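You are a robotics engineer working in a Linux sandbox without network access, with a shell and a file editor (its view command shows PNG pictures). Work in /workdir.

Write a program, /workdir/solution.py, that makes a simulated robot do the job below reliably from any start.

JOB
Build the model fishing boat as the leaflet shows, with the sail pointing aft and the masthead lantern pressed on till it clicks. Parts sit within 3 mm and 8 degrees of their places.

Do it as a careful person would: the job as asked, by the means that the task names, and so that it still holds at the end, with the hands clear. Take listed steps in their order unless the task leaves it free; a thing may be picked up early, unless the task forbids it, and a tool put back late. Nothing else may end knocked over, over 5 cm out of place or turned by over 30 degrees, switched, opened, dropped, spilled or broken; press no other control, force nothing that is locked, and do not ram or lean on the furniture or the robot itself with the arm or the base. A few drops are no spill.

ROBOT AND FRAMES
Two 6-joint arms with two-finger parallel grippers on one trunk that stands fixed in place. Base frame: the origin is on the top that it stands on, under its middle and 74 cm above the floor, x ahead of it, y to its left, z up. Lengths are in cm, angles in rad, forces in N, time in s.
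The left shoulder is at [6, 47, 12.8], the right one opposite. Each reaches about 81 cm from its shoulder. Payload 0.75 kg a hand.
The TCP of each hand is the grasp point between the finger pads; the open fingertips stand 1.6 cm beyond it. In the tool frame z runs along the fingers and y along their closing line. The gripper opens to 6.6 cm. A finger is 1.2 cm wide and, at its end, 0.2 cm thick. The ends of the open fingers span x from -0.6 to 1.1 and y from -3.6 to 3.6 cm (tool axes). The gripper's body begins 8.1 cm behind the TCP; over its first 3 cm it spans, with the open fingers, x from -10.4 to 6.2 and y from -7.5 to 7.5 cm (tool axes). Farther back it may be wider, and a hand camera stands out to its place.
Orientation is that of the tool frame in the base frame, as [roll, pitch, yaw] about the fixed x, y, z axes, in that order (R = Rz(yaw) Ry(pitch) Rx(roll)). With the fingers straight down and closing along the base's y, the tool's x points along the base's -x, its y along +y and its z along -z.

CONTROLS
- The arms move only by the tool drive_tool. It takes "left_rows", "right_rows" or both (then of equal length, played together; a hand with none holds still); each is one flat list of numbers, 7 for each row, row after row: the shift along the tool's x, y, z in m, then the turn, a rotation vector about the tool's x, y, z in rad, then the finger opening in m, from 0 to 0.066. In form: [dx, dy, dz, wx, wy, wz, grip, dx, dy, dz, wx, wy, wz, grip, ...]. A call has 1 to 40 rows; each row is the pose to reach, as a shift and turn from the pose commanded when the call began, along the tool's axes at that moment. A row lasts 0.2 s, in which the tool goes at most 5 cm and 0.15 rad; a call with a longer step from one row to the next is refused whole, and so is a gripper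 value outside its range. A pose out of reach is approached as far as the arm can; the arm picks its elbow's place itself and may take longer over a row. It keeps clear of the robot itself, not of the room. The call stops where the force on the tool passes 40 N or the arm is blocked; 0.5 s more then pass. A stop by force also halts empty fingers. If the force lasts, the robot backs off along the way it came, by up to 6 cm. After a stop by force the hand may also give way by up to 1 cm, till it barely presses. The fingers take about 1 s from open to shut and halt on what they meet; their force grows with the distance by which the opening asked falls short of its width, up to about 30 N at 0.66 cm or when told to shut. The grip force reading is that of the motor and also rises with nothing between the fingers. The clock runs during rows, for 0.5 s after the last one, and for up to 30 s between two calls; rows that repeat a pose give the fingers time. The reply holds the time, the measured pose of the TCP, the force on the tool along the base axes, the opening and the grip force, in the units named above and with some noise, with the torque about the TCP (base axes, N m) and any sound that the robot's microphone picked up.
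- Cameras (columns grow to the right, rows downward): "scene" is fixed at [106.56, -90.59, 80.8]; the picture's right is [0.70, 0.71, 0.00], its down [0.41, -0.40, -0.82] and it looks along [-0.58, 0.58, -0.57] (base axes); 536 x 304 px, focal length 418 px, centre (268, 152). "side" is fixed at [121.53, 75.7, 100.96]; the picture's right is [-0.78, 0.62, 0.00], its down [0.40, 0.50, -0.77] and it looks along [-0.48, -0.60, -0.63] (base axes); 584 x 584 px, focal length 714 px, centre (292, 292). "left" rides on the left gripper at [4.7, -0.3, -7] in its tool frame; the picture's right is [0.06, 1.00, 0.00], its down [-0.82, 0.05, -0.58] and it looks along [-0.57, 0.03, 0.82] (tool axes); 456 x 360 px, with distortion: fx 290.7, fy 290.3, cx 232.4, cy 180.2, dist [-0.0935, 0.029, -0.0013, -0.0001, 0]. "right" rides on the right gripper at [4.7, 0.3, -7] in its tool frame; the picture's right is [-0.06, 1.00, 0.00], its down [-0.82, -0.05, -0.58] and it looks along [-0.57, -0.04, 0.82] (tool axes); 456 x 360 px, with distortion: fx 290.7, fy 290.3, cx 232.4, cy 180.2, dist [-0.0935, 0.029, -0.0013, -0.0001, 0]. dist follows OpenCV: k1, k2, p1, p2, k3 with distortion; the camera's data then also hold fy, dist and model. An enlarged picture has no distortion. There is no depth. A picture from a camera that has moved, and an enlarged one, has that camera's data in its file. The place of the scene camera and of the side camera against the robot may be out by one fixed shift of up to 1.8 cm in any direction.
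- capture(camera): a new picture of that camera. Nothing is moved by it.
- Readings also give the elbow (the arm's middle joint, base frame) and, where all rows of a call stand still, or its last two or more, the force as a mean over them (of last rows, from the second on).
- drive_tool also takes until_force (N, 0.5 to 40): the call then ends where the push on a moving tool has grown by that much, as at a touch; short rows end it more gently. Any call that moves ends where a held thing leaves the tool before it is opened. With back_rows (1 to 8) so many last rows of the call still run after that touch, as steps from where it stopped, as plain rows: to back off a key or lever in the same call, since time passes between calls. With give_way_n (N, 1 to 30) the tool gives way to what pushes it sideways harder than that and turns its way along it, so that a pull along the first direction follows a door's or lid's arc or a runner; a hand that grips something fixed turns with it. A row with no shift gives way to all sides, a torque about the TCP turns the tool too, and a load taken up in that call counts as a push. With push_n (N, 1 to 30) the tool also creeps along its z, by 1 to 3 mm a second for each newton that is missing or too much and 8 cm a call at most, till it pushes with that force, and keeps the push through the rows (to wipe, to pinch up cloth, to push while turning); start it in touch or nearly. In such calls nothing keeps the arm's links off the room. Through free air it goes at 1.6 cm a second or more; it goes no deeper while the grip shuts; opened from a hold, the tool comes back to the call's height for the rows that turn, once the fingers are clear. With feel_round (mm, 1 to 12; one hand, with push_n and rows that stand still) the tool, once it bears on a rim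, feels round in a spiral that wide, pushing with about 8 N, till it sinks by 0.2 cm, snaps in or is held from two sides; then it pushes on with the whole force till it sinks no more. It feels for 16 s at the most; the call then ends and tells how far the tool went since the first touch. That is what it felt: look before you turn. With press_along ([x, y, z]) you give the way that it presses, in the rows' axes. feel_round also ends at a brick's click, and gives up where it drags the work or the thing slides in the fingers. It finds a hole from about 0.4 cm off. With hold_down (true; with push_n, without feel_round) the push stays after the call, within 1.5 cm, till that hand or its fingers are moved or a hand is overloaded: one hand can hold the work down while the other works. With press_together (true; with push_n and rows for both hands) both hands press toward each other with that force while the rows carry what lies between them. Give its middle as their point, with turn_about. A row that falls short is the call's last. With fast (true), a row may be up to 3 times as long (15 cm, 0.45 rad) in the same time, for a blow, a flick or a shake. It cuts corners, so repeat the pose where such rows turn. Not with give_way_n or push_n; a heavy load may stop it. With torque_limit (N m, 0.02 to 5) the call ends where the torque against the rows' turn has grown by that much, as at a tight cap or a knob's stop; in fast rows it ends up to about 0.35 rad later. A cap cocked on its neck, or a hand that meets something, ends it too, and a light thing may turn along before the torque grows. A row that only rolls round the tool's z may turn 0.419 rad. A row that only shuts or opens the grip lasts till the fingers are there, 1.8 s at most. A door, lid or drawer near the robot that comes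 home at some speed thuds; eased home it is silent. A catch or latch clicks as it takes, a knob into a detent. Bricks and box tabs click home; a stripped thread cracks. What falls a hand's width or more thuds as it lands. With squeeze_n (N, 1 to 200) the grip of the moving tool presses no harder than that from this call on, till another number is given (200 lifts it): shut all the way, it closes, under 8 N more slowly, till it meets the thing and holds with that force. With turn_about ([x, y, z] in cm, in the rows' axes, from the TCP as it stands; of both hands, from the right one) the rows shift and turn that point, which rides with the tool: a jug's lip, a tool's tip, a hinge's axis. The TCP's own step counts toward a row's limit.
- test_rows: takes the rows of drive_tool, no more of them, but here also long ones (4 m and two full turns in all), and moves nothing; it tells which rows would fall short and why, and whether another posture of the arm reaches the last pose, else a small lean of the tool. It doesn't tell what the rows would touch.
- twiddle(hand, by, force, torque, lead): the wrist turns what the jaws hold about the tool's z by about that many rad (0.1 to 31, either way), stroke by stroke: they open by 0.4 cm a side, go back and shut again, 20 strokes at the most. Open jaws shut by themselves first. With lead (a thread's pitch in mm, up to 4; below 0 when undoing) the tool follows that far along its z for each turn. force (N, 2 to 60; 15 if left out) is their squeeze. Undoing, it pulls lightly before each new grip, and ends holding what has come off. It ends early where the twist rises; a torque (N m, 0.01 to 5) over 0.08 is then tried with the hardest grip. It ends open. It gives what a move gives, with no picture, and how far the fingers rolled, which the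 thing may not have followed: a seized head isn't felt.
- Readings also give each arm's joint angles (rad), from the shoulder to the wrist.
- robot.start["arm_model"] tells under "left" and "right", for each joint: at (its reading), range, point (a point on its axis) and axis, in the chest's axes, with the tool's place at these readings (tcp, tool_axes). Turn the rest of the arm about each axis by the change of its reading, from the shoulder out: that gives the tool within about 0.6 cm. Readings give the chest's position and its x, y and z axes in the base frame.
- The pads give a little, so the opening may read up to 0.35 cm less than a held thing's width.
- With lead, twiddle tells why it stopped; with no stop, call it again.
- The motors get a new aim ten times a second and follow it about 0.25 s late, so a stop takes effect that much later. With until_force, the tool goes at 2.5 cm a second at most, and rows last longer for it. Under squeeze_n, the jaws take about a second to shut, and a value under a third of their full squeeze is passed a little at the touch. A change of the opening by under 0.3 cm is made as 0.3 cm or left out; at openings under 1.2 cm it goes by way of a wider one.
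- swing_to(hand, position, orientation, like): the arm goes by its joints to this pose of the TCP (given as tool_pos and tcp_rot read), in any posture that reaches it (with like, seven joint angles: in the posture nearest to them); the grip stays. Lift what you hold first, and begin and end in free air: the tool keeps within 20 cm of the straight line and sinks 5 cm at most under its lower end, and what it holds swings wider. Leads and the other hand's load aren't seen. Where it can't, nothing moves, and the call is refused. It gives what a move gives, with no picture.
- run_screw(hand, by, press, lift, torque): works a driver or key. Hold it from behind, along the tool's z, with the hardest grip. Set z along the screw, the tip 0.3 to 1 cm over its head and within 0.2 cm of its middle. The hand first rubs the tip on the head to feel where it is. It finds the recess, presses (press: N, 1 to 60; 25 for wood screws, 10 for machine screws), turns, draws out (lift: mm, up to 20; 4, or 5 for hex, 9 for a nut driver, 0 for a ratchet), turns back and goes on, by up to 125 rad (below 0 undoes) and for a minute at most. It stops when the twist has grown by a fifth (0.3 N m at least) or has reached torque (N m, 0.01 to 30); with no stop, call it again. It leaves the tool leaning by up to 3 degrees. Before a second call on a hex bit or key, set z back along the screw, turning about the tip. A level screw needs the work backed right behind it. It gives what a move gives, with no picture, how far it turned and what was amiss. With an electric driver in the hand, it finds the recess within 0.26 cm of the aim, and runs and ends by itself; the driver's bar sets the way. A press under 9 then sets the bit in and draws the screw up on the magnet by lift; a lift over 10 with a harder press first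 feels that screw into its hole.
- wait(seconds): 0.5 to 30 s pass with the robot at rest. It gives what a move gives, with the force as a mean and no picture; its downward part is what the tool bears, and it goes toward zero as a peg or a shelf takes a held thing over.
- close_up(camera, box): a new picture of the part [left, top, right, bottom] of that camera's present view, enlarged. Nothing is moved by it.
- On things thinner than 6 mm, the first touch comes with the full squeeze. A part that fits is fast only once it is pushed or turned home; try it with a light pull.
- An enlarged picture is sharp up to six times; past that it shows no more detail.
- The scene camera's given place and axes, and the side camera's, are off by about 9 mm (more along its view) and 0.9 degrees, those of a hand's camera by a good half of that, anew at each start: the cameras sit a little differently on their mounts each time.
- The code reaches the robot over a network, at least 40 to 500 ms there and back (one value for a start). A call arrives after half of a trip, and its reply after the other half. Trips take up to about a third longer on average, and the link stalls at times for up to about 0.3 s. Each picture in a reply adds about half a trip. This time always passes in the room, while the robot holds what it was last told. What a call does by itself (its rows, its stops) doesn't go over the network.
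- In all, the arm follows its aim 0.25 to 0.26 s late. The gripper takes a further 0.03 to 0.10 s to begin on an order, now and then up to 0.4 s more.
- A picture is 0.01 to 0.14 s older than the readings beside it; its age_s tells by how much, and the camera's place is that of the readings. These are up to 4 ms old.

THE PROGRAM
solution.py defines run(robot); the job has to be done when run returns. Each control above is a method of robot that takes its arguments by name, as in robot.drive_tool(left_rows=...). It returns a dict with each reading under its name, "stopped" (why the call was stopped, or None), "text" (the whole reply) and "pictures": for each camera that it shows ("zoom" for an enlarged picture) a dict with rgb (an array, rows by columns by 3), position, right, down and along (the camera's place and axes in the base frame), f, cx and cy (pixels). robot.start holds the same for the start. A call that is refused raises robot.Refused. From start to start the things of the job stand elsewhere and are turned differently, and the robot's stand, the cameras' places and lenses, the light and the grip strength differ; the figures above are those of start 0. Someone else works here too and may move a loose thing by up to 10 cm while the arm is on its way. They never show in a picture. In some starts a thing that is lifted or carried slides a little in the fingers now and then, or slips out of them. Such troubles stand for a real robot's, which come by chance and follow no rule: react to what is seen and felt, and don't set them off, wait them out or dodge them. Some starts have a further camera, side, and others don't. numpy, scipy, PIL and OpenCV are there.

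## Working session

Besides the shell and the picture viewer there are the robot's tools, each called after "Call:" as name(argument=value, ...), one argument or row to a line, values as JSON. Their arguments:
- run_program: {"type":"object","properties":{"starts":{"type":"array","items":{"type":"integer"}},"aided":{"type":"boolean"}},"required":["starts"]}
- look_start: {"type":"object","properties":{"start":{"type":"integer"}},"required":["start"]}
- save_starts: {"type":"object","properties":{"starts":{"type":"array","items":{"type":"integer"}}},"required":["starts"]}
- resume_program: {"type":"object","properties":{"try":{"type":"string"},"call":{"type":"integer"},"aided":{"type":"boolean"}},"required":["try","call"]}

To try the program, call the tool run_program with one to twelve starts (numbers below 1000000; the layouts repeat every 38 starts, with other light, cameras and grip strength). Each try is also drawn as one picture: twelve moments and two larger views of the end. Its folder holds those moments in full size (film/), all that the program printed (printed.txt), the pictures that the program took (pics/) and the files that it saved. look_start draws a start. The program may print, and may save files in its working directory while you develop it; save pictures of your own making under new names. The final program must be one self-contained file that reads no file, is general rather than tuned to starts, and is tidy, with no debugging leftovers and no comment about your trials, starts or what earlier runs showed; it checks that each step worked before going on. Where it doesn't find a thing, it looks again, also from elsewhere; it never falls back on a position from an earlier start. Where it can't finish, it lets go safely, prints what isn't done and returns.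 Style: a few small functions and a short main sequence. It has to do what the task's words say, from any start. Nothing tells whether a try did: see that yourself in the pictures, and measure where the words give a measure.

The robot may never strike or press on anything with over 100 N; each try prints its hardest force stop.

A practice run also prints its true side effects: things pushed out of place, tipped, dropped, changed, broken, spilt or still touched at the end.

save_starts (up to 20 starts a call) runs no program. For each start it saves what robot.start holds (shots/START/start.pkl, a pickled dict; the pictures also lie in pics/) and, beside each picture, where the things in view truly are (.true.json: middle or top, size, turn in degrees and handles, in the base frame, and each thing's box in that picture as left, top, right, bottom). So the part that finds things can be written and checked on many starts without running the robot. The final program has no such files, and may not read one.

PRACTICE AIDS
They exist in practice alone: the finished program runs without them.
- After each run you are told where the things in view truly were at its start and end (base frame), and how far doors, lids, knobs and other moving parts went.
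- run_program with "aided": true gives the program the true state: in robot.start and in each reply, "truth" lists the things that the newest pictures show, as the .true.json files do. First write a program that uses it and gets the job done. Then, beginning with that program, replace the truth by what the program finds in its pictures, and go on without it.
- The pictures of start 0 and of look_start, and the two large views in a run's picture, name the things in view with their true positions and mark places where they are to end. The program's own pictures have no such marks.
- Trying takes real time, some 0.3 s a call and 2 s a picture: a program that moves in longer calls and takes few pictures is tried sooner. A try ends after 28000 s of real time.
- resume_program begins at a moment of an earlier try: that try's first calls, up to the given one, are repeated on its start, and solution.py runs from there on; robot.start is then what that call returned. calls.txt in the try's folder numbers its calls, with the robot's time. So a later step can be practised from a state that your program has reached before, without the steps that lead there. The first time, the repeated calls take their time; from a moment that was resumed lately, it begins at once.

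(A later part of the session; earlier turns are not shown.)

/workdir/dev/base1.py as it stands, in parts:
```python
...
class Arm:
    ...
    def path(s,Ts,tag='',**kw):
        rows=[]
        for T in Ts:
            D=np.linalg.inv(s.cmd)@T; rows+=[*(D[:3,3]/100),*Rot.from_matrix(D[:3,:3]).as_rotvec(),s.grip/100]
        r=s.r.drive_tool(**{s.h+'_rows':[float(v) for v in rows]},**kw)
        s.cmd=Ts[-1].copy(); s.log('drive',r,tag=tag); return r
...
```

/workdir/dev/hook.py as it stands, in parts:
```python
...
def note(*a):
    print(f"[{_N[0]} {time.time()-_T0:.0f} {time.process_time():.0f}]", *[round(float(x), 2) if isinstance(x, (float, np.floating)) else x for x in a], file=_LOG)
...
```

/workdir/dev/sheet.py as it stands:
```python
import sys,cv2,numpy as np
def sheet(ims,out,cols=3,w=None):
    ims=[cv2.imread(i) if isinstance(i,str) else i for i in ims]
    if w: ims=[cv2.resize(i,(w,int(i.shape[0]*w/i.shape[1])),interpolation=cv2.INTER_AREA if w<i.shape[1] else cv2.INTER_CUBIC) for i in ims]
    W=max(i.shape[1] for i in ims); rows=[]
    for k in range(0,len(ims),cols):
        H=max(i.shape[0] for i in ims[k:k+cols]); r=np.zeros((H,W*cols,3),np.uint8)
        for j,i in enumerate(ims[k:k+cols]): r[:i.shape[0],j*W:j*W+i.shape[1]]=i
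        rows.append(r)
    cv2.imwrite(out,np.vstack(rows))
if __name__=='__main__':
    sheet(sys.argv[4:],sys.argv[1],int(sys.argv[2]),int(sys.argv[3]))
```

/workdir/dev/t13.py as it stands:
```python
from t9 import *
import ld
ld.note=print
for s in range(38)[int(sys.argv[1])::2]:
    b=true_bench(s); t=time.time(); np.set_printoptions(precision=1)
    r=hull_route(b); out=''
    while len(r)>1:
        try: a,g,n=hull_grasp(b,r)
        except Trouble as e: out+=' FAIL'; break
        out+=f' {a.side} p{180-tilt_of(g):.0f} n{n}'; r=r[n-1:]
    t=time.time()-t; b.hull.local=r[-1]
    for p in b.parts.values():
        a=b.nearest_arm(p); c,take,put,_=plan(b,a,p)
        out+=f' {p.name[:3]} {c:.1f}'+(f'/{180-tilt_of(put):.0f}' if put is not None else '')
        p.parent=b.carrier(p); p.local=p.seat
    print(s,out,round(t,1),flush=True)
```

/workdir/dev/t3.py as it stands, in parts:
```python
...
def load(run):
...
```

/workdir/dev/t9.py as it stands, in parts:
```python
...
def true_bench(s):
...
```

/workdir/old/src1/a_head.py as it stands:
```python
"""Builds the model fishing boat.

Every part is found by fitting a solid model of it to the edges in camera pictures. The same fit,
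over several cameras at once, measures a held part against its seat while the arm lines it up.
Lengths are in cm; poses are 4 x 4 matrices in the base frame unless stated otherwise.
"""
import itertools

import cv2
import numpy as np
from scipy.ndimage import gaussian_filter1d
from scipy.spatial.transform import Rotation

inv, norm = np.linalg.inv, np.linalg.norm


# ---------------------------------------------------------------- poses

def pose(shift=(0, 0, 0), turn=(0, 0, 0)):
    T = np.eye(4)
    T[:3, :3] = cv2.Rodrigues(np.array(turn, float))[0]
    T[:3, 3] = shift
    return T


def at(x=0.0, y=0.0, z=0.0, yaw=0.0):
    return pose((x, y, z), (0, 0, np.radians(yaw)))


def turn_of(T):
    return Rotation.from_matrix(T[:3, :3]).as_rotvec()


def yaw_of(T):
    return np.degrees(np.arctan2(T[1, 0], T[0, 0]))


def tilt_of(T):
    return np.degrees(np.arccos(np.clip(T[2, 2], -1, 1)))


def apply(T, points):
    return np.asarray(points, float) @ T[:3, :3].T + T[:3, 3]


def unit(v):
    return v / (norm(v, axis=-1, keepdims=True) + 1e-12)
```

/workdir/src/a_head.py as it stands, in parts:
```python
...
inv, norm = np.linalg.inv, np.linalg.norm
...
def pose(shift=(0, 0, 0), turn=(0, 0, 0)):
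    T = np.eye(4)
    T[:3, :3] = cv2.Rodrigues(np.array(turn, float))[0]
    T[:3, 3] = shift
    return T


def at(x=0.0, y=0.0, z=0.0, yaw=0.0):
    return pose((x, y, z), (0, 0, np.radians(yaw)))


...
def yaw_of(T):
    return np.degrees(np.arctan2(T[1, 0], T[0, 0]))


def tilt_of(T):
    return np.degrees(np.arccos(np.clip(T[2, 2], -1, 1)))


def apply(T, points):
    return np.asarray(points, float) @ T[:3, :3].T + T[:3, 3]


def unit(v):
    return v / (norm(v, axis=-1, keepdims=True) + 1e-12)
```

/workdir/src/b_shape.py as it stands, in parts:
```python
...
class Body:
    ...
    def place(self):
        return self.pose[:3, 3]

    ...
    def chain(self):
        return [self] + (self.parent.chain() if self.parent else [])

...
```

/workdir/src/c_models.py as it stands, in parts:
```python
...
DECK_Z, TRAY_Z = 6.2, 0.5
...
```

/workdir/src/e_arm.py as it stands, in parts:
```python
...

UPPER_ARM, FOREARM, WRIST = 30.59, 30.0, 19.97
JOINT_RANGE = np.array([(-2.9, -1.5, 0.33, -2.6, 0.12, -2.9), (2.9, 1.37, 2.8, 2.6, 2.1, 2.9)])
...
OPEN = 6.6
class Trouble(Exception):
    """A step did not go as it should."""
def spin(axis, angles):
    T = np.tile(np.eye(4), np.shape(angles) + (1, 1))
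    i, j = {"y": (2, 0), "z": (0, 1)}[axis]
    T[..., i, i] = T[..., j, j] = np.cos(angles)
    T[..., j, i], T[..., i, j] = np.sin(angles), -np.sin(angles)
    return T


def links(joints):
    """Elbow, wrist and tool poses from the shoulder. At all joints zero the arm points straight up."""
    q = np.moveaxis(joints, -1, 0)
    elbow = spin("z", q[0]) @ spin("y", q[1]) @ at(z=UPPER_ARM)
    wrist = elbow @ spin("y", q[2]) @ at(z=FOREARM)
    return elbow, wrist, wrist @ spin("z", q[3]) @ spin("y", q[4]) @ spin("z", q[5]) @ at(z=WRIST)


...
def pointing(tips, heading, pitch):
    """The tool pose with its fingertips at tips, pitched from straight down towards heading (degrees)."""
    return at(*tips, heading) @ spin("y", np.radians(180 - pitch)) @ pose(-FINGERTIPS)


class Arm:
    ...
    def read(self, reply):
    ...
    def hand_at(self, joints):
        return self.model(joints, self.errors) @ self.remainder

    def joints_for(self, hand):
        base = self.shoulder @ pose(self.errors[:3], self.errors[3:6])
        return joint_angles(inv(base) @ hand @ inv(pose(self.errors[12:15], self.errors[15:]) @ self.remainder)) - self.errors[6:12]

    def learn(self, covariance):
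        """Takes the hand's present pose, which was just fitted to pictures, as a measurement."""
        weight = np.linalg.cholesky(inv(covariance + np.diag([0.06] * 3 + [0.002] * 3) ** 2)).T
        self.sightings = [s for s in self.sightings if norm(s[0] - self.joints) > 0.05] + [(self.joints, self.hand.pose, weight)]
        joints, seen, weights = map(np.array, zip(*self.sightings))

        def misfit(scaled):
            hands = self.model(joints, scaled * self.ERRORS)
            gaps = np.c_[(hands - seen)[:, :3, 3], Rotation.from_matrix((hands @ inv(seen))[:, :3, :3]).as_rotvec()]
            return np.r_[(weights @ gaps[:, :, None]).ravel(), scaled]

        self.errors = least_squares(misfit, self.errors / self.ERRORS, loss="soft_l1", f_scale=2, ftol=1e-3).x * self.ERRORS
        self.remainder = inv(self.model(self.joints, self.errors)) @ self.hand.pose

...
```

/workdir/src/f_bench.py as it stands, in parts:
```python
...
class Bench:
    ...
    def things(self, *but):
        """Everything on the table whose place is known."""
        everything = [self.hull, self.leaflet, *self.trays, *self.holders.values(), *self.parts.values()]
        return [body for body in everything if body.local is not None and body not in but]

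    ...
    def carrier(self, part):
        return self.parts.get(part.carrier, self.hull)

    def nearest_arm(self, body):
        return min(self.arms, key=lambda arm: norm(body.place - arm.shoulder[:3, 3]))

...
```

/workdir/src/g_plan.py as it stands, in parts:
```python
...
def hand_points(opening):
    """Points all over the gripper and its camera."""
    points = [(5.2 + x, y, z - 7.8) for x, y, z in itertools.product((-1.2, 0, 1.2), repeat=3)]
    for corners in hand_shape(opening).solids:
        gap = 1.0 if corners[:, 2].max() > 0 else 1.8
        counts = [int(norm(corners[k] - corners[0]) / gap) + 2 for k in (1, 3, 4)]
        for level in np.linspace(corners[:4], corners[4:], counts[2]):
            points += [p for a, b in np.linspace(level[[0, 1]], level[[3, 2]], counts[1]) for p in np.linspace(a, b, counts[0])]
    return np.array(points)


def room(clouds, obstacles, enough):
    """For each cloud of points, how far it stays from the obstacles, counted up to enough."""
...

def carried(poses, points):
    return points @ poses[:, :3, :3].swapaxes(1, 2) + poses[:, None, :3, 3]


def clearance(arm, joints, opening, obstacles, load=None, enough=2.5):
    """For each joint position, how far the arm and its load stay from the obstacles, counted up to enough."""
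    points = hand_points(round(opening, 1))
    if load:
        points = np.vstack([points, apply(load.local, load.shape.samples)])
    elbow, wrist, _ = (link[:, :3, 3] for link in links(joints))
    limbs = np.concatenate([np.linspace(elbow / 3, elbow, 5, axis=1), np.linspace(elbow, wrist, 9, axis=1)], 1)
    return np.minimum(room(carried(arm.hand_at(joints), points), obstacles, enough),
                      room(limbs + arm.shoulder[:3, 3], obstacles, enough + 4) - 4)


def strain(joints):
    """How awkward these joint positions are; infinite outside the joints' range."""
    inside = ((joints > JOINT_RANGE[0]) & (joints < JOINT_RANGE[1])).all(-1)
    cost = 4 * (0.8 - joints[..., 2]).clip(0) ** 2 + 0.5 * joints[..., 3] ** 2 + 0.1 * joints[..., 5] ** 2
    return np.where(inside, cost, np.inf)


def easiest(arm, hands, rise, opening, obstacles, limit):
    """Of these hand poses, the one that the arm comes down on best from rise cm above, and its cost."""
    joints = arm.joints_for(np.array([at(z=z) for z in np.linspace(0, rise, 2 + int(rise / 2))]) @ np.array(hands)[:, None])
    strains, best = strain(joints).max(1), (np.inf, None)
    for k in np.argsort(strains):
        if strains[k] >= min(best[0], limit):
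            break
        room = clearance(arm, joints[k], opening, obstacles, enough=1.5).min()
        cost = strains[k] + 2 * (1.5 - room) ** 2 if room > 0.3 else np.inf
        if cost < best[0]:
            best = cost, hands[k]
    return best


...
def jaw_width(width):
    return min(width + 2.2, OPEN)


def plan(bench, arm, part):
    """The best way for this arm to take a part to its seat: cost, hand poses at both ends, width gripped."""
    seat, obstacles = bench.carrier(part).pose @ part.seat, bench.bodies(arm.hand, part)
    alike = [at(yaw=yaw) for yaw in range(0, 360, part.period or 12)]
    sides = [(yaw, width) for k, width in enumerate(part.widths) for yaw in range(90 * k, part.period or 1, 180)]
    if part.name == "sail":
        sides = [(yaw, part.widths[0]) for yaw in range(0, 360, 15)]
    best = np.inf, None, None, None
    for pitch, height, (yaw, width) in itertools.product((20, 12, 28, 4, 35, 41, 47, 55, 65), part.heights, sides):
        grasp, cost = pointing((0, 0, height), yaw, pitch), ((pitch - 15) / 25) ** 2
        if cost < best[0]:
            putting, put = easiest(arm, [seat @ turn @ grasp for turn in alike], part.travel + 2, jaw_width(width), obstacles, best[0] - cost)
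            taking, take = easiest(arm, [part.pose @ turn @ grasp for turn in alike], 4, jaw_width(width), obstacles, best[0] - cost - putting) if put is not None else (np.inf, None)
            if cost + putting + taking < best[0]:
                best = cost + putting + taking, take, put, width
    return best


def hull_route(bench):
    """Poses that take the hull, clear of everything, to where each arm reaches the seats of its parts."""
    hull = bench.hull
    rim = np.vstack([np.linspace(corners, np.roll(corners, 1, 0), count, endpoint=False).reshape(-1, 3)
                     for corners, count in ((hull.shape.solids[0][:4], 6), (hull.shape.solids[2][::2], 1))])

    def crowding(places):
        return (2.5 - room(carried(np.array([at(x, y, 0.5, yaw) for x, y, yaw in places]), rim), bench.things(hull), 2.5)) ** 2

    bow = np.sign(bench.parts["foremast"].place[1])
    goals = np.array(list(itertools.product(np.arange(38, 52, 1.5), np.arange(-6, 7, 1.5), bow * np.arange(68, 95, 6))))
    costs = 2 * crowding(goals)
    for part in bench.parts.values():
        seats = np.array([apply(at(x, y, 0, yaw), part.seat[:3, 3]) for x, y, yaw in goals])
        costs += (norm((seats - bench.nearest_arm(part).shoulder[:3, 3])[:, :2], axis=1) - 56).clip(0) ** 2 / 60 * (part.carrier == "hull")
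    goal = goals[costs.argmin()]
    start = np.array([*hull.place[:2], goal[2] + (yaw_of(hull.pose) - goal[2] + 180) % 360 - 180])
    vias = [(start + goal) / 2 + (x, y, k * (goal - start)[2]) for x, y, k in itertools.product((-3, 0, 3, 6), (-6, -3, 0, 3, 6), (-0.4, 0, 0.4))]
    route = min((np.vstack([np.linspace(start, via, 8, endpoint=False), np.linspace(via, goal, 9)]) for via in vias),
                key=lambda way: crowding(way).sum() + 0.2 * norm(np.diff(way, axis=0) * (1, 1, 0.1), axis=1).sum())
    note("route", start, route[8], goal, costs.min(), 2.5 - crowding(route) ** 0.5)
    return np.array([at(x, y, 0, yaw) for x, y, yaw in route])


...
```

```bash
cd /workdir && cat > dev/sub.py <<'E'
def sub(f,a,b,n=1):
    s=open(f).read(); assert a in s,(f,a); open(f,'w').write(s.replace(a,b,n))
def cut(f,a,b,new):
    s=open(f).read(); i=s.index(a); j=s.index(b,i) if b else len(s); open(f,'w').write(s[:i]+new+s[j:])
E
python - <<'E'
import sys; sys.path.insert(0,'dev')
from sub import *
sub('src/e_arm.py','''    def learn(self''','''    def limbs(self, joints):
        """Points along the middle of the upper arm, which is cranked backwards, the elbow and the forearm."""
        elbow, wrist, _ = (self.shoulder @ pose(self.errors[:3], self.errors[3:6]) @ link for link in links(joints + self.errors[6:12]))
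        upper = np.vstack([np.linspace((-1.8, 0, -21.5), (-5.8, 0, -1.2), 8), (0, 3, 0), (0, -3, 0)])
        return np.hstack([carried(elbow, upper), carried(wrist, np.linspace((0, 0, -FOREARM), (0, 0, 0), 11))])

    def learn(self''')
sub('src/a_head.py','''def unit(v)''','''def carried(poses, points):
    """The points as each of several poses places them."""
    return points @ poses[:, :3, :3].swapaxes(1, 2) + poses[:, None, :3, 3]


def unit(v)''')
cut('src/g_plan.py','def carried','def strain','''def clearance(arm, joints, opening, obstacles, load=None, enough=2.5):
    """For each joint position, how far the arm and its load stay from the obstacles, counted up to enough."""
    points = hand_points(round(opening, 1))
    if load:
        points = np.vstack([points, apply(load.local, load.shape.samples)])
    return np.minimum(room(carried(arm.hand_at(joints), points), obstacles, enough),
                      room(arm.limbs(joints), obstacles, enough + LIMB_RADIUS) - LIMB_RADIUS)


''')
sub('src/e_arm.py',"UPPER_ARM, FOREARM, WRIST = 30.59, 30.0, 19.97","UPPER_ARM, FOREARM, WRIST, LIMB_RADIUS = 30.59, 30.0, 19.97, 3.0")
cut('src/g_plan.py','def hull_route',None,'''def awkwardness(bench, part, hulls):
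    """For each hull pose, a quick estimate of how hard the part's arm finds it to reach the part's seat."""
    arm, pitches = bench.nearest_arm(part), np.arange(10, 55, 7)
    seat = part.seat if part.carrier == "hull" else bench.carrier(part).seat @ part.seat
    places = carried(hulls @ seat, np.array([(0, 0, part.heights[0])]))[:, 0]
    facing = spin("z", np.arctan2(*(places - arm.shoulder[:3, 3]).T[1::-1]))
    facing[:, :3, 3] = places
    joints = np.vstack([arm.joints_for(facing @ pointing((0, 0, 0), 0, pitch)) for pitch in pitches])
    costs = strain(joints) + (LIMB_RADIUS + 2 - room(arm.limbs(joints), [bench.leaflet], LIMB_RADIUS + 2)) ** 2
    return (costs.reshape(len(pitches), -1).T + slant(pitches)).min(1)


def hull_route(bench):
    """Poses that take the hull, clear of everything, to where each arm reaches the seats of its parts."""
    stand, _, sides = bench.hull.shape.solids[:3]
    rim = np.vstack([*np.linspace(stand[:4], np.roll(stand[:4], 1, 0), 6, endpoint=False), sides])

    def poses(places):
        return np.array([at(x, y, 0, yaw) for x, y, yaw in places])

    def crowding(places):
        return (2.5 - room(carried(poses(places), rim), bench.things(bench.hull), 2.5)) ** 2

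    bow = np.sign(bench.parts["foremast"].place[1])
    goals = np.array(list(itertools.product(np.arange(38, 52, 1.5), np.arange(-6, 7, 1.5), bow * np.arange(68, 95, 8))))
    costs = 4 * crowding(goals) + sum(awkwardness(bench, part, poses(goals)) ** 2 for part in bench.parts.values())
    goal = goals[costs.argmin()]
    start = np.array([*bench.hull.place[:2], goal[2] + (yaw_of(bench.hull.pose) - goal[2] + 180) % 360 - 180])
    vias = [(start + goal) / 2 + (x, y, k * (goal - start)[2])
            for x, y, k in itertools.product((-3, 0, 3, 6), (-6, -3, 0, 3, 6), (-0.4, 0, 0.4))]
    route = min((np.vstack([np.linspace(start, via, 8, endpoint=False), np.linspace(via, goal, 9)]) for via in vias),
                key=lambda way: crowding(way).sum() + 0.2 * norm(np.diff(way, axis=0) * (1, 1, 0.1), axis=1).sum())
    note("route", start, route[8], goal, round(costs.min(), 1), round(2.5 - crowding(route).max() ** 0.5, 1))
    return poses(route)


def hull_grasp(bench, route):
    """The arm and the grasp on the hatch frame that get farthest along the route, the width gripped, and how far."""
    options = []
    for arm, heading, pitch in itertools.product(bench.arms, (0, 90, 180, 270), (4, 12, 20, 28, 35, 42, 48)):
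        grasp, width = pointing((2.4, 0, DECK_Z + 0.2 + pitch / 150), heading, pitch), 3.45 if heading % 180 else 4.45
        joints = arm.joints_for(at(z=2) @ route @ grasp)
        costs = np.where(clearance(arm, joints, OPEN, bench.things(bench.hull)) > 1, strain(joints), np.inf)
        reached = np.argmax(np.r_[costs, np.inf] > 3)
        if reached > 1 and clearance(arm, arm.joints_for(route[:1] @ grasp), jaw_width(width), [bench.hull]) > 0.1:
            options.append((costs[:reached].max() + slant(pitch) + width - reached, arm, grasp, width, reached))
    if not options:
        raise Trouble("neither arm can take hold of the hull")
    return min(options, key=lambda option: option[0])[1:]
''')
sub('src/g_plan.py',"def easiest(",'''def slant(pitch):
    """How awkward it is to work with the fingers at this pitch."""
    return ((pitch - 15) / 25) ** 2


def easiest(''')
sub('src/g_plan.py',"yaw, pitch), ((pitch - 15) / 25) ** 2","yaw, pitch), slant(pitch)")
sub('dev/t13.py',"a,g,n=hull","a,g,w,n=hull")
sub('dev/t13.py',"n{n}'","w{w} n{n}'")
sub('dev/t13.py',"f' {p.name[:3]} {c:.1f}'","f' {c:.1f}'")
sub('dev/t13.py',"ld.note=print","ld.note=lambda *a:print(*a[3:],end=' ')")
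E
(python dev/t13.py 0 > tmp/a.txt & python dev/t13.py 1 > tmp/b.txt; wait); cat tmp/a.txt tmp/b.txt
```

```text
[41.  3. 68.] 0.3 2.5 0  left p35 w4.45 n17 1.4/12 0.7/12 2.5/12 2.1/20 2.7/20 4.7/12 0.1/20 0.9/35 1.3/20 2.0/4 0.0/12 1.8/12 1.6/12 1.5
[42.5  0.  68. ] 1.1 2.5 2  right p35 w3.45 n8 left p28 w3.45 n10 1.2/12 0.5/12 2.3/12 2.0/12 2.4/20 4.5/12 0.1/20 1.6/41 1.5/20 2.1/4 0.0/20 2.0/20 1.9/20 1.4
[44.   4.5 68. ] 0.4 2.5 4  left p20 w3.45 n17 1.8/20 1.0/20 2.8/20 2.7/28 3.8/28 5.1/20 0.1/20 0.9/35 1.3/20 2.0/4 0.0/12 1.9/12 1.8/12 1.0
[41.  6. 76.] 0.2 2.5 6  left p42 w4.45 n17 1.7/20 0.9/20 2.8/20 2.5/20 3.3/28 5.0/12 0.1/20 1.0/35 1.3/20 2.0/4 0.0/12 1.8/12 1.6/12 1.4
[42.5  0.  68. ] 1.1 2.5 8  left p42 w3.45 n17 1.3/12 0.6/12 2.4/12 2.0/12 2.4/20 4.6/12 0.1/20 1.6/41 1.4/20 2.1/4 0.0/20 2.0/20 1.9/20 1.0
[39.5  6.  68. ] 0.1 2.5 10  left p28 w3.45 n17 1.6/20 0.7/20 2.6/20 2.3/20 3.4/28 5.1/20 0.1/20 0.5/28 1.3/20 2.0/4 0.0/12 1.8/12 1.6/12 1.4
[41.  3. 68.] 0.3 2.5 12  left p42 w3.45 n17 1.5/12 0.7/12 2.5/12 2.1/20 2.7/20 4.6/12 0.1/20 0.9/35 1.2/20 2.0/4 0.0/12 2.0/12 1.6/12 1.5
[38.  3. 84.] 0.5 2.5 14  right p35 w3.45 n15 left p12 w3.45 n3 1.3/12 0.5/12 2.3/12 1.9/12 2.3/20 4.5/12 0.1/20 1.4/35 1.2/20 2.0/4 0.0/12 2.0/20 1.7/12 1.8
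[41.  0. 68.] 0.9 2.5 16  left p42 w3.45 n17 1.2/12 0.5/12 2.3/12 1.8/12 2.3/20 4.4/4 0.1/20 1.5/41 1.3/20 2.0/4 0.0/20 2.0/20 1.8/20 1.2
[41.   1.5 68. ] 0.6 2.5 18  left p42 w3.45 n17 1.3/12 0.6/12 2.4/12 2.0/12 2.5/20 4.5/12 0.1/20 1.2/35 1.3/20 2.0/4 0.0/12 2.0/12 1.7/12 2.1
[41.  6. 68.] 0.2 2.4 20  right p28 w3.45 n12 left p12 w3.45 n6 1.7/20 0.8/20 2.7/20 2.5/20 3.7/28 5.1/20 0.1/20 0.6/28 1.3/20 2.0/4 0.0/12 1.8/12 1.6/12 2.9
[38.  6. 68.] 0.0 2.5 22  left p28 w3.45 n17 1.5/12 0.7/20 2.5/12 2.2/20 3.1/20 4.6/12 0.1/20 0.5/28 1.3/20 2.0/4 0.0/12 1.7/4 1.5/4 1.3
[38.   4.5 92. ] 0.4 2.3 24  left p35 w4.45 n17 1.6/20 0.9/20 2.8/12 2.1/20 2.4/20 4.6/12 0.2/20 1.4/35 1.1/20 2.0/4 0.0/12 1.8/12 1.6/12 1.6
[38.  0. 68.] 0.7 2.5 26  left p42 w3.45 n17 1.2/4 0.5/12 2.3/4 1.8/12 1.9/12 4.7/12 0.1/20 1.3/35 1.2/20 2.0/4 0.0/12 1.9/12 1.6/12 1.3
[39.5  3.  68. ] 0.2 2.5 28  right p35 w3.45 n13 left p20 w3.45 n5 1.3/12 0.6/12 2.4/12 2.1/20 2.5/20 4.5/12 0.1/20 0.9/35 1.3/20 2.0/4 0.0/12 2.0/20 1.6/12 2.2
[41.   1.5 68. ] 0.6 2.5 30  left p42 w3.45 n17 1.3/12 0.6/12 2.4/12 2.1/20 2.4/20 4.5/12 0.1/20 1.2/35 1.2/20 2.0/4 0.0/12 2.0/12 1.7/12 1.6
[39.5  0.  68. ] 0.8 2.5 32  right p12 w4.45 n11 left p20 w3.45 n7 1.2/4 0.5/12 2.3/4 1.8/12 2.0/12 4.5/12 0.1/20 1.4/41 1.2/20 2.0/4 0.0/12 2.0/20 1.7/12 2.1
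[38.  6. 76.] 0.1 2.5 34  left p48 w3.45 n13 left p12 w3.45 n5 1.6/12 0.8/20 2.6/12 2.2/20 2.9/20 4.8/12 0.1/20 0.7/28 1.3/20 2.0/4 0.0/12 1.8/12 1.6/12 1.8
[38.  6. 92.] 0.2 2.5 36  left p28 w3.45 n17 1.8/20 0.9/20 2.8/20 2.2/20 2.8/28 5.1/20 0.1/20 1.2/35 1.2/20 2.0/4 0.0/12 1.8/12 1.6/12 2.1
[41.  6. 68.] 0.1 2.5 1  right p42 w3.45 n11 left p12 w3.45 n7 1.6/20 0.7/20 2.6/20 2.5/20 3.7/28 5.2/20 0.1/20 0.6/28 1.3/20 2.0/4 0.0/12 1.8/12 1.6/12 2.3
[42.5  1.5 68. ] 0.8 2.5 3  left p42 w3.45 n17 1.6/20 0.7/20 2.7/20 2.1/20 3.4/28 4.5/12 0.1/20 1.5/41 1.4/20 2.0/4 0.0/20 2.0/20 1.8/20 1.1
[38.  6. 92.] 0.2 2.5 5  left p20 w3.45 n17 1.8/20 1.0/20 2.8/20 2.2/20 2.8/28 4.9/12 0.1/20 1.2/35 1.2/20 2.0/4 0.0/12 1.8/12 1.6/12 1.0
[42.5  1.5 68. ] 0.8 2.5 7  left p35 w4.45 n17 1.4/12 0.7/12 2.4/12 2.1/20 2.6/20 4.5/12 0.1/20 1.3/41 1.4/20 2.0/4 0.0/20 2.0/20 1.8/20 1.4
[38.  3. 84.] 0.5 2.5 9  right p12 w4.45 n8 left p20 w3.45 n10 1.3/12 0.6/12 2.4/12 1.9/12 2.3/20 4.6/12 0.1/20 1.4/35 1.1/20 2.0/4 0.0/12 2.0/20 1.6/12 1.3
[38.  3. 84.] 0.5 2.5 11  right p35 w3.45 n8 left p28 w3.45 n10 1.3/12 0.6/12 2.4/12 2.1/20 2.3/20 4.5/12 0.1/20 1.3/35 1.1/20 2.0/4 0.0/12 2.0/20 1.6/12 2.4
[39.5  0.  68. ] 0.8 2.5 13  left p42 w3.45 n17 1.2/4 0.5/12 2.3/4 1.8/12 2.0/12 4.5/12 0.1/20 1.4/41 1.2/20 2.0/4 0.0/12 2.0/20 1.7/12 1.4
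[39.5  1.5 68. ] 0.4 2.5 15  right p12 w4.45 n16 left p12 w3.45 n2 1.3/12 0.5/12 2.3/12 1.9/12 2.3/12 4.5/12 0.1/20 1.0/35 1.2/20 2.0/4 0.0/12 1.9/12 1.6/12 1.5
[41.  6. 68.] 0.1 2.5 17  left p48 w3.45 n17 1.6/20 0.7/20 2.6/20 2.5/20 3.7/28 5.4/20 0.1/20 0.6/28 1.3/20 2.0/4 0.0/12 1.8/12 1.6/12 1.3
[44.   1.5 76. ] 2.2 2.5 19  FAIL 2.4/28 1.5/28 3.4/28 2.7/28 3.6/35 5.0/20 0.1/20 2.1/41 1.2/20 2.0/4 0.0/20 2.0/20 1.8/20 1.7
[38.  3. 68.] 0.2 2.5 21  left p42 w3.45 n17 1.2/12 0.5/12 2.3/12 2.0/12 2.4/20 4.5/12 0.1/20 0.8/35 1.2/20 2.0/4 0.0/12 2.1/20 1.7/12 1.7
[38.   4.5 84. ] 0.3 2.5 23  right p28 w3.45 n14 left p12 w3.45 n4 1.6/12 0.8/12 2.6/12 2.1/20 2.5/20 4.5/12 0.1/20 1.1/35 1.1/20 2.0/4 0.0/12 2.0/20 1.6/12 1.9
[39.5  1.5 68. ] 0.5 2.3 25  left p42 w3.45 n17 1.3/12 0.5/12 2.3/12 1.9/12 2.3/12 4.5/12 0.1/20 1.0/35 1.2/20 2.0/4 0.0/12 2.0/20 1.6/12 1.6
[42.5  1.5 68. ] 0.8 2.5 27  left p42 w3.45 n17 1.4/12 0.7/12 2.5/12 2.1/20 2.6/20 4.5/12 0.1/20 1.5/41 1.2/20 2.0/4 0.0/20 2.1/20 1.8/20 1.4
[41.   1.5 68. ] 0.7 2.4 29  left p42 w3.45 n17 1.3/12 0.6/12 2.4/12 2.1/20 2.8/20 4.6/12 0.1/20 1.3/35 1.2/20 2.0/4 0.0/12 2.0/20 1.7/12 1.9
[41.   1.5 68. ] 0.7 2.4 31  right p35 w3.45 n14 left p20 w3.45 n4 1.3/12 0.6/12 2.4/12 2.0/12 2.5/20 4.5/12 0.1/20 1.2/35 1.3/20 2.0/4 0.0/12 2.0/20 1.7/12 2.7
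[41.   1.5 68. ] 0.7 2.5 33  right p12 w4.45 n7 left p20 w3.45 n11 1.3/12 0.6/12 2.4/12 2.0/12 2.5/20 4.5/12 0.1/20 1.3/35 1.2/20 2.0/4 0.0/12 2.0/20 1.7/12 2.0
[38.  6. 92.] 0.2 2.3 35  left p42 w3.45 n17 1.8/20 0.9/20 2.8/20 2.2/20 2.8/28 5.0/20 0.1/20 1.1/35 1.2/20 2.0/4 0.0/12 1.8/12 1.6/4 1.7
[41.  6. 68.] 0.1 2.5 37  left p20 w3.45 n17 1.7/20 0.8/20 2.7/20 2.5/20 3.7/28 4.9/12 0.1/20 0.5/28 1.3/20 2.0/4 0.0/12 1.8/12 1.6/12 1.5
```

```bash
cd /workdir && cat > dev/t14.py <<'E'
from t9 import *
import ld
ld.note=print
bench=true_bench(19); route=hull_route(bench); arm=bench.arms[0]; np.set_printoptions(precision=1)
for heading,pitch in ((0,12),(0,20),(90,28),(90,35),(90,42),(90,48)):
    grasp=pointing((2.4, 0, DECK_Z + 0.2 + pitch / 150), heading, pitch); joints = arm.joints_for(at(z=2) @ route @ grasp)
    print(heading,pitch,strain(joints),clearance(arm, joints, OPEN, bench.things(bench.hull)),clearance(arm, arm.joints_for(route[:1] @ grasp), 6, [bench.hull]))
E
python dev/t14.py
```

```text
route [54.  -9.6 -3. ] [46.   -1.05 68.1 ] [44.   1.5 76. ] 2.2 2.5
0 12 [inf inf inf inf inf inf inf inf inf inf inf inf inf inf inf inf inf] [-2.7 -2.7 -2.5 -2.7 -2.9 -3.1 -3.3 -3.5 -3.6 -3.5 -3.5 -3.4 -3.3 -3.2 -3.3 -3.4 -3.5] [-0.]
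0 20 [0.9 0.6 0.4 0.3 0.3 0.3 0.3 0.3 0.4 0.5 0.5 0.6 0.6 0.7 0.7 0.8 0.9] [-2.4 -2.2 -2.1 -2.  -2.1 -2.2 -2.3 -2.5 -2.7 -2.8 -2.8 -2.9 -3.  -3.1 -3.1 -3.  -3. ] [-0.]
90 28 [0.6 inf inf inf inf inf inf inf inf inf inf inf inf inf inf inf inf] [ 0.1 -0.8 -1.4 -1.7 -2.  -2.4 -2.8 -2.7 -3.  -3.1 -3.2 -3.2 -3.3 -3.4 -3.5 -3.5 -3.6] [0.1]
90 35 [0.4 0.7 inf inf inf inf inf inf inf inf inf inf inf inf inf inf inf] [ 0.8  0.2 -1.  -1.3 -1.7 -2.1 -2.5 -3.  -2.8 -2.9 -3.  -3.1 -3.2 -3.2 -3.3 -3.4 -3.5] [0.2]
90 42 [0.4 0.6 1.2 inf inf inf inf inf inf inf inf inf inf inf inf inf inf] [ 0.8  0.9 -0.2 -1.  -1.4 -1.8 -2.3 -2.8 -2.8 -2.8 -2.9 -2.9 -3.  -3.1 -3.2 -3.3 -3.4] [0.2]
90 48 [0.6 0.6 1.  inf inf inf inf inf inf inf inf inf inf inf inf inf inf] [ 1.   1.2  0.3 -0.8 -1.2 -1.7 -2.1 -2.7 -2.9 -2.9 -2.8 -2.9 -3.  -3.1 -3.1 -3.2 -3.3] [0.2]
```

```bash
cd /workdir && python - <<'E'
import sys; sys.path.insert(0,'dev')
from sub import *
cut('src/g_plan.py','def hull_route',None,'''def on_table(places):
    return np.array([at(x, y, 0, yaw) for x, y, yaw in places])


def crowding(bench, hulls):
    """For each hull pose, a cost for coming near other things."""
    stand, _, sides = bench.hull.shape.solids[:3]
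    rim = np.vstack([*np.linspace(stand[:4], np.roll(stand[:4], 1, 0), 6, endpoint=False), sides])
    return (2.5 - room(carried(hulls, rim), [body for body in bench.things() if bench.hull not in body.chain()], 2.5)) ** 2


def berth(bench):
    """Where the hull should stand (x, y, yaw) for each arm to reach the seats of its parts; None if it stands well."""
    bow = np.sign(bench.holders["foremast"].place[1])
    places = np.array(list(itertools.product(np.arange(38, 52, 1.5), np.arange(-6, 7, 1.5), bow * np.arange(70, 95, 8))))
    hulls = np.vstack([on_table(places), [bench.hull.pose]])
    costs = sum(awkwardness(bench, part, hulls) ** 2 for part in bench.parts.values() if not part.parent)
    costs[:-1] += 4 * crowding(bench, hulls[:-1]) + 0.5
    note("berth", places[costs[:-1].argmin()], costs[:-1].min(), costs[-1])
    return [*places, None][costs.argmin()]


def hull_grasp(bench, route):
    """How far along the route one grasp on the hatch frame gets, with that arm, grasp and width gripped."""
    best = np.inf, 0, None, None, None
    others = [body for body in bench.things() if bench.hull not in body.chain()]
    for arm, heading, pitch in itertools.product(bench.arms, (90, 270, 0, 180), (12, 20, 28, 35, 42, 48)):
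        grasp, width = pointing((2.4, 0, DECK_Z + 0.2 + pitch / 150), heading, pitch), 3.45 if heading % 180 else 4.45
        joints = arm.joints_for(at(z=2) @ route @ grasp)
        reached = np.argmax(np.r_[strain(joints), np.inf] > 3)
        if reached > max(1, best[1] - 3):
            reached = np.argmax(np.r_[clearance(arm, joints[:reached], OPEN, others), 0] < 0.7)
            cost = strain(joints[:reached + (not reached)]).max() + slant(pitch) + width - reached
            if reached > 1 and cost < best[0] and clearance(arm, arm.joints_for(bench.hull.pose @ grasp[None]), jaw_width(width), []) > 0.1:
                if room(carried((bench.hull.pose @ grasp)[None], hand_points(jaw_width(width))), bench.things(*others), 1) > 0.1:
                    best = cost, reached, arm, grasp, width
    return best[1:]


def hull_move(bench, goal):
    """The next move of the hull towards the goal: its route, and the arm, grasp and width for it."""
    start = np.array([*bench.hull.place[:2], goal[2] + (yaw_of(bench.hull.pose) - goal[2] + 180) % 360 - 180])
    ways = [np.vstack([np.linspace(start, via, 8, endpoint=False), np.linspace(via, goal, 9)])
            for x, y, k in itertools.product((-3, 0, 3, 6), (-6, -3, 0, 3, 6), (-0.45, 0, 0.45))
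            for via in [(start + goal) / 2 + (x, y, k * (goal - start)[2])]]
    for way in sorted(ways, key=lambda way: crowding(bench, on_table(way)).sum() + norm(np.diff(way, axis=0) * (0.2, 0.2, 0.02), axis=1).sum()):
        route = on_table(way)
        if crowding(bench, route[2:]).max() < 3:
            reached, *grip = hull_grasp(bench, route)
            if reached == len(route) or reached > 4 and reached + hull_grasp(bench, route[reached - 2:])[0] > 15:
                return route[:reached], *grip
    raise Trouble("there is no way to bring the hull within reach")
''')
sub('src/g_plan.py','''            if reached > 1 and cost < best[0] and clearance(arm, arm.joints_for(bench.hull.pose @ grasp[None]), jaw_width(width), []) > 0.1:
                if room(carried((bench.hull.pose @ grasp)[None], hand_points(jaw_width(width))), bench.things(*others), 1) > 0.1:
                    best = cost, reached, arm, grasp, width
''','''            hand = apply(bench.hull.pose @ grasp, hand_points(jaw_width(width)))
            if reached > 1 and cost < best[0] and room(hand[None], bench.things(*others), 1) > 0.1:
                best = cost, reached, arm, grasp, width
''')
cut('dev/t13.py','    r=hull_route','    for p in','''    out=''
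    for k in range(5):
        g=berth(b)
        if g is None: break
        try: r,a,gr,w=hull_move(b,g)
        except Trouble as e: out+=' FAIL'; break
        out+=f' {a.side} p{180-tilt_of(gr):.0f} w{w} n{len(r)}'; b.hull.local=r[-1]
    t=time.time()-t; out+=f' {b.hull.place[:2]} {yaw_of(b.hull.pose):.0f}'
''')
sub('dev/t13.py',"print(*a[3:],end=' ')","0")
E
(python dev/t13.py 0 > tmp/a.txt & python dev/t13.py 1 > tmp/b.txt; wait); cat tmp/a.txt tmp/b.txt | awk '{s=""; for(i=1;i<=NF;i++) if($i !~ /\//) s=s" "$i; print s}'
```

```text
 0 left p35 w4.45 n17 [41. 3.] 70 1.1
 2 right p42 w3.45 n7 left p35 w3.45 n17 [41. 0.] 70 2.3
 4 left p20 w3.45 n17 [44. 4.5] 70 1.6
 6 left p42 w4.45 n17 [41. 6.] 78 1.1
 8 left p42 w3.45 n17 [42.5 0. ] 70 1.1
 10 left p28 w3.45 n17 [39.5 6. ] 70 1.1
 12 left p42 w3.45 n17 [39.5 3. ] 70 0.9
 14 right p28 w3.45 n13 left p20 w3.45 n17 [39.5 3. ] 70 3.0
 16 left p42 w3.45 n17 [41. 0.] 70 1.6
 18 left p42 w3.45 n17 [41. 1.5] 70 1.9
 20 right p28 w3.45 n12 left p12 w3.45 n17 [41. 6.] 70 3.8
 22 left p28 w3.45 n17 [38. 6.] 70 1.4
 24 left p35 w4.45 n17 [41. 3.] 70 1.5
 26 left p42 w3.45 n17 [38. 0.] 70 1.4
 28 right p28 w3.45 n13 left p20 w3.45 n17 [39.5 3. ] 70 2.3
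 30 left p42 w3.45 n17 [41. 1.5] 70 1.8
 32 right p12 w4.45 n13 [41.9 -3.2] 49 inf 1.5
 34 left p42 w3.45 n17 [39.5 6. ] 70 1.7
 36 left p28 w3.45 n17 [38. 6.] 94 1.7
 1 right p42 w3.45 n11 left p12 w3.45 n17 [41. 6.] 70 1.8
 3 left p42 w3.45 n17 [42.5 1.5] 70 1.6
 5 left p20 w3.45 n17 [41. 6.] 78 1.2
 7 left p35 w4.45 n17 [41. 1.5] 70 1.4
 9 right p12 w4.45 n12 left p20 w3.45 n17 [38. 3.] 86 2.2
 11 right p35 w3.45 n8 left p28 w3.45 n17 [38. 3.] 86 2.4
 13 left p42 w3.45 n17 [39.5 0. ] 70 1.3
 15 right p12 w4.45 n17 [39.5 1.5] 70 1.3
 17 left p48 w3.45 n17 [41. 6.] 70 1.2
 19 FAIL [54. -9.6] -3 inf inf inf inf inf 4.6
 21 left p42 w3.45 n17 [38. 3.] 70 1.1
 23 right p35 w3.45 n14 left p12 w3.45 n17 [39.5 3. ] 70 2.5
 25 left p42 w3.45 n17 [39.5 1.5] 70 1.4
 27 left p42 w3.45 n17 [39.5 3. ] 86 1.7
 29 left p42 w3.45 n17 [39.5 1.5] 70 1.7
 31 right p20 w3.45 n16 left p12 w3.45 n17 [38. 1.5] 86 3.0
 33 right p12 w4.45 n7 left p20 w3.45 n17 [41. 1.5] 70 3.1
 35 left p42 w3.45 n17 [38. 6.] 94 2.1
 37 left p20 w3.45 n17 [39.5 6. ] 70 2.2
```

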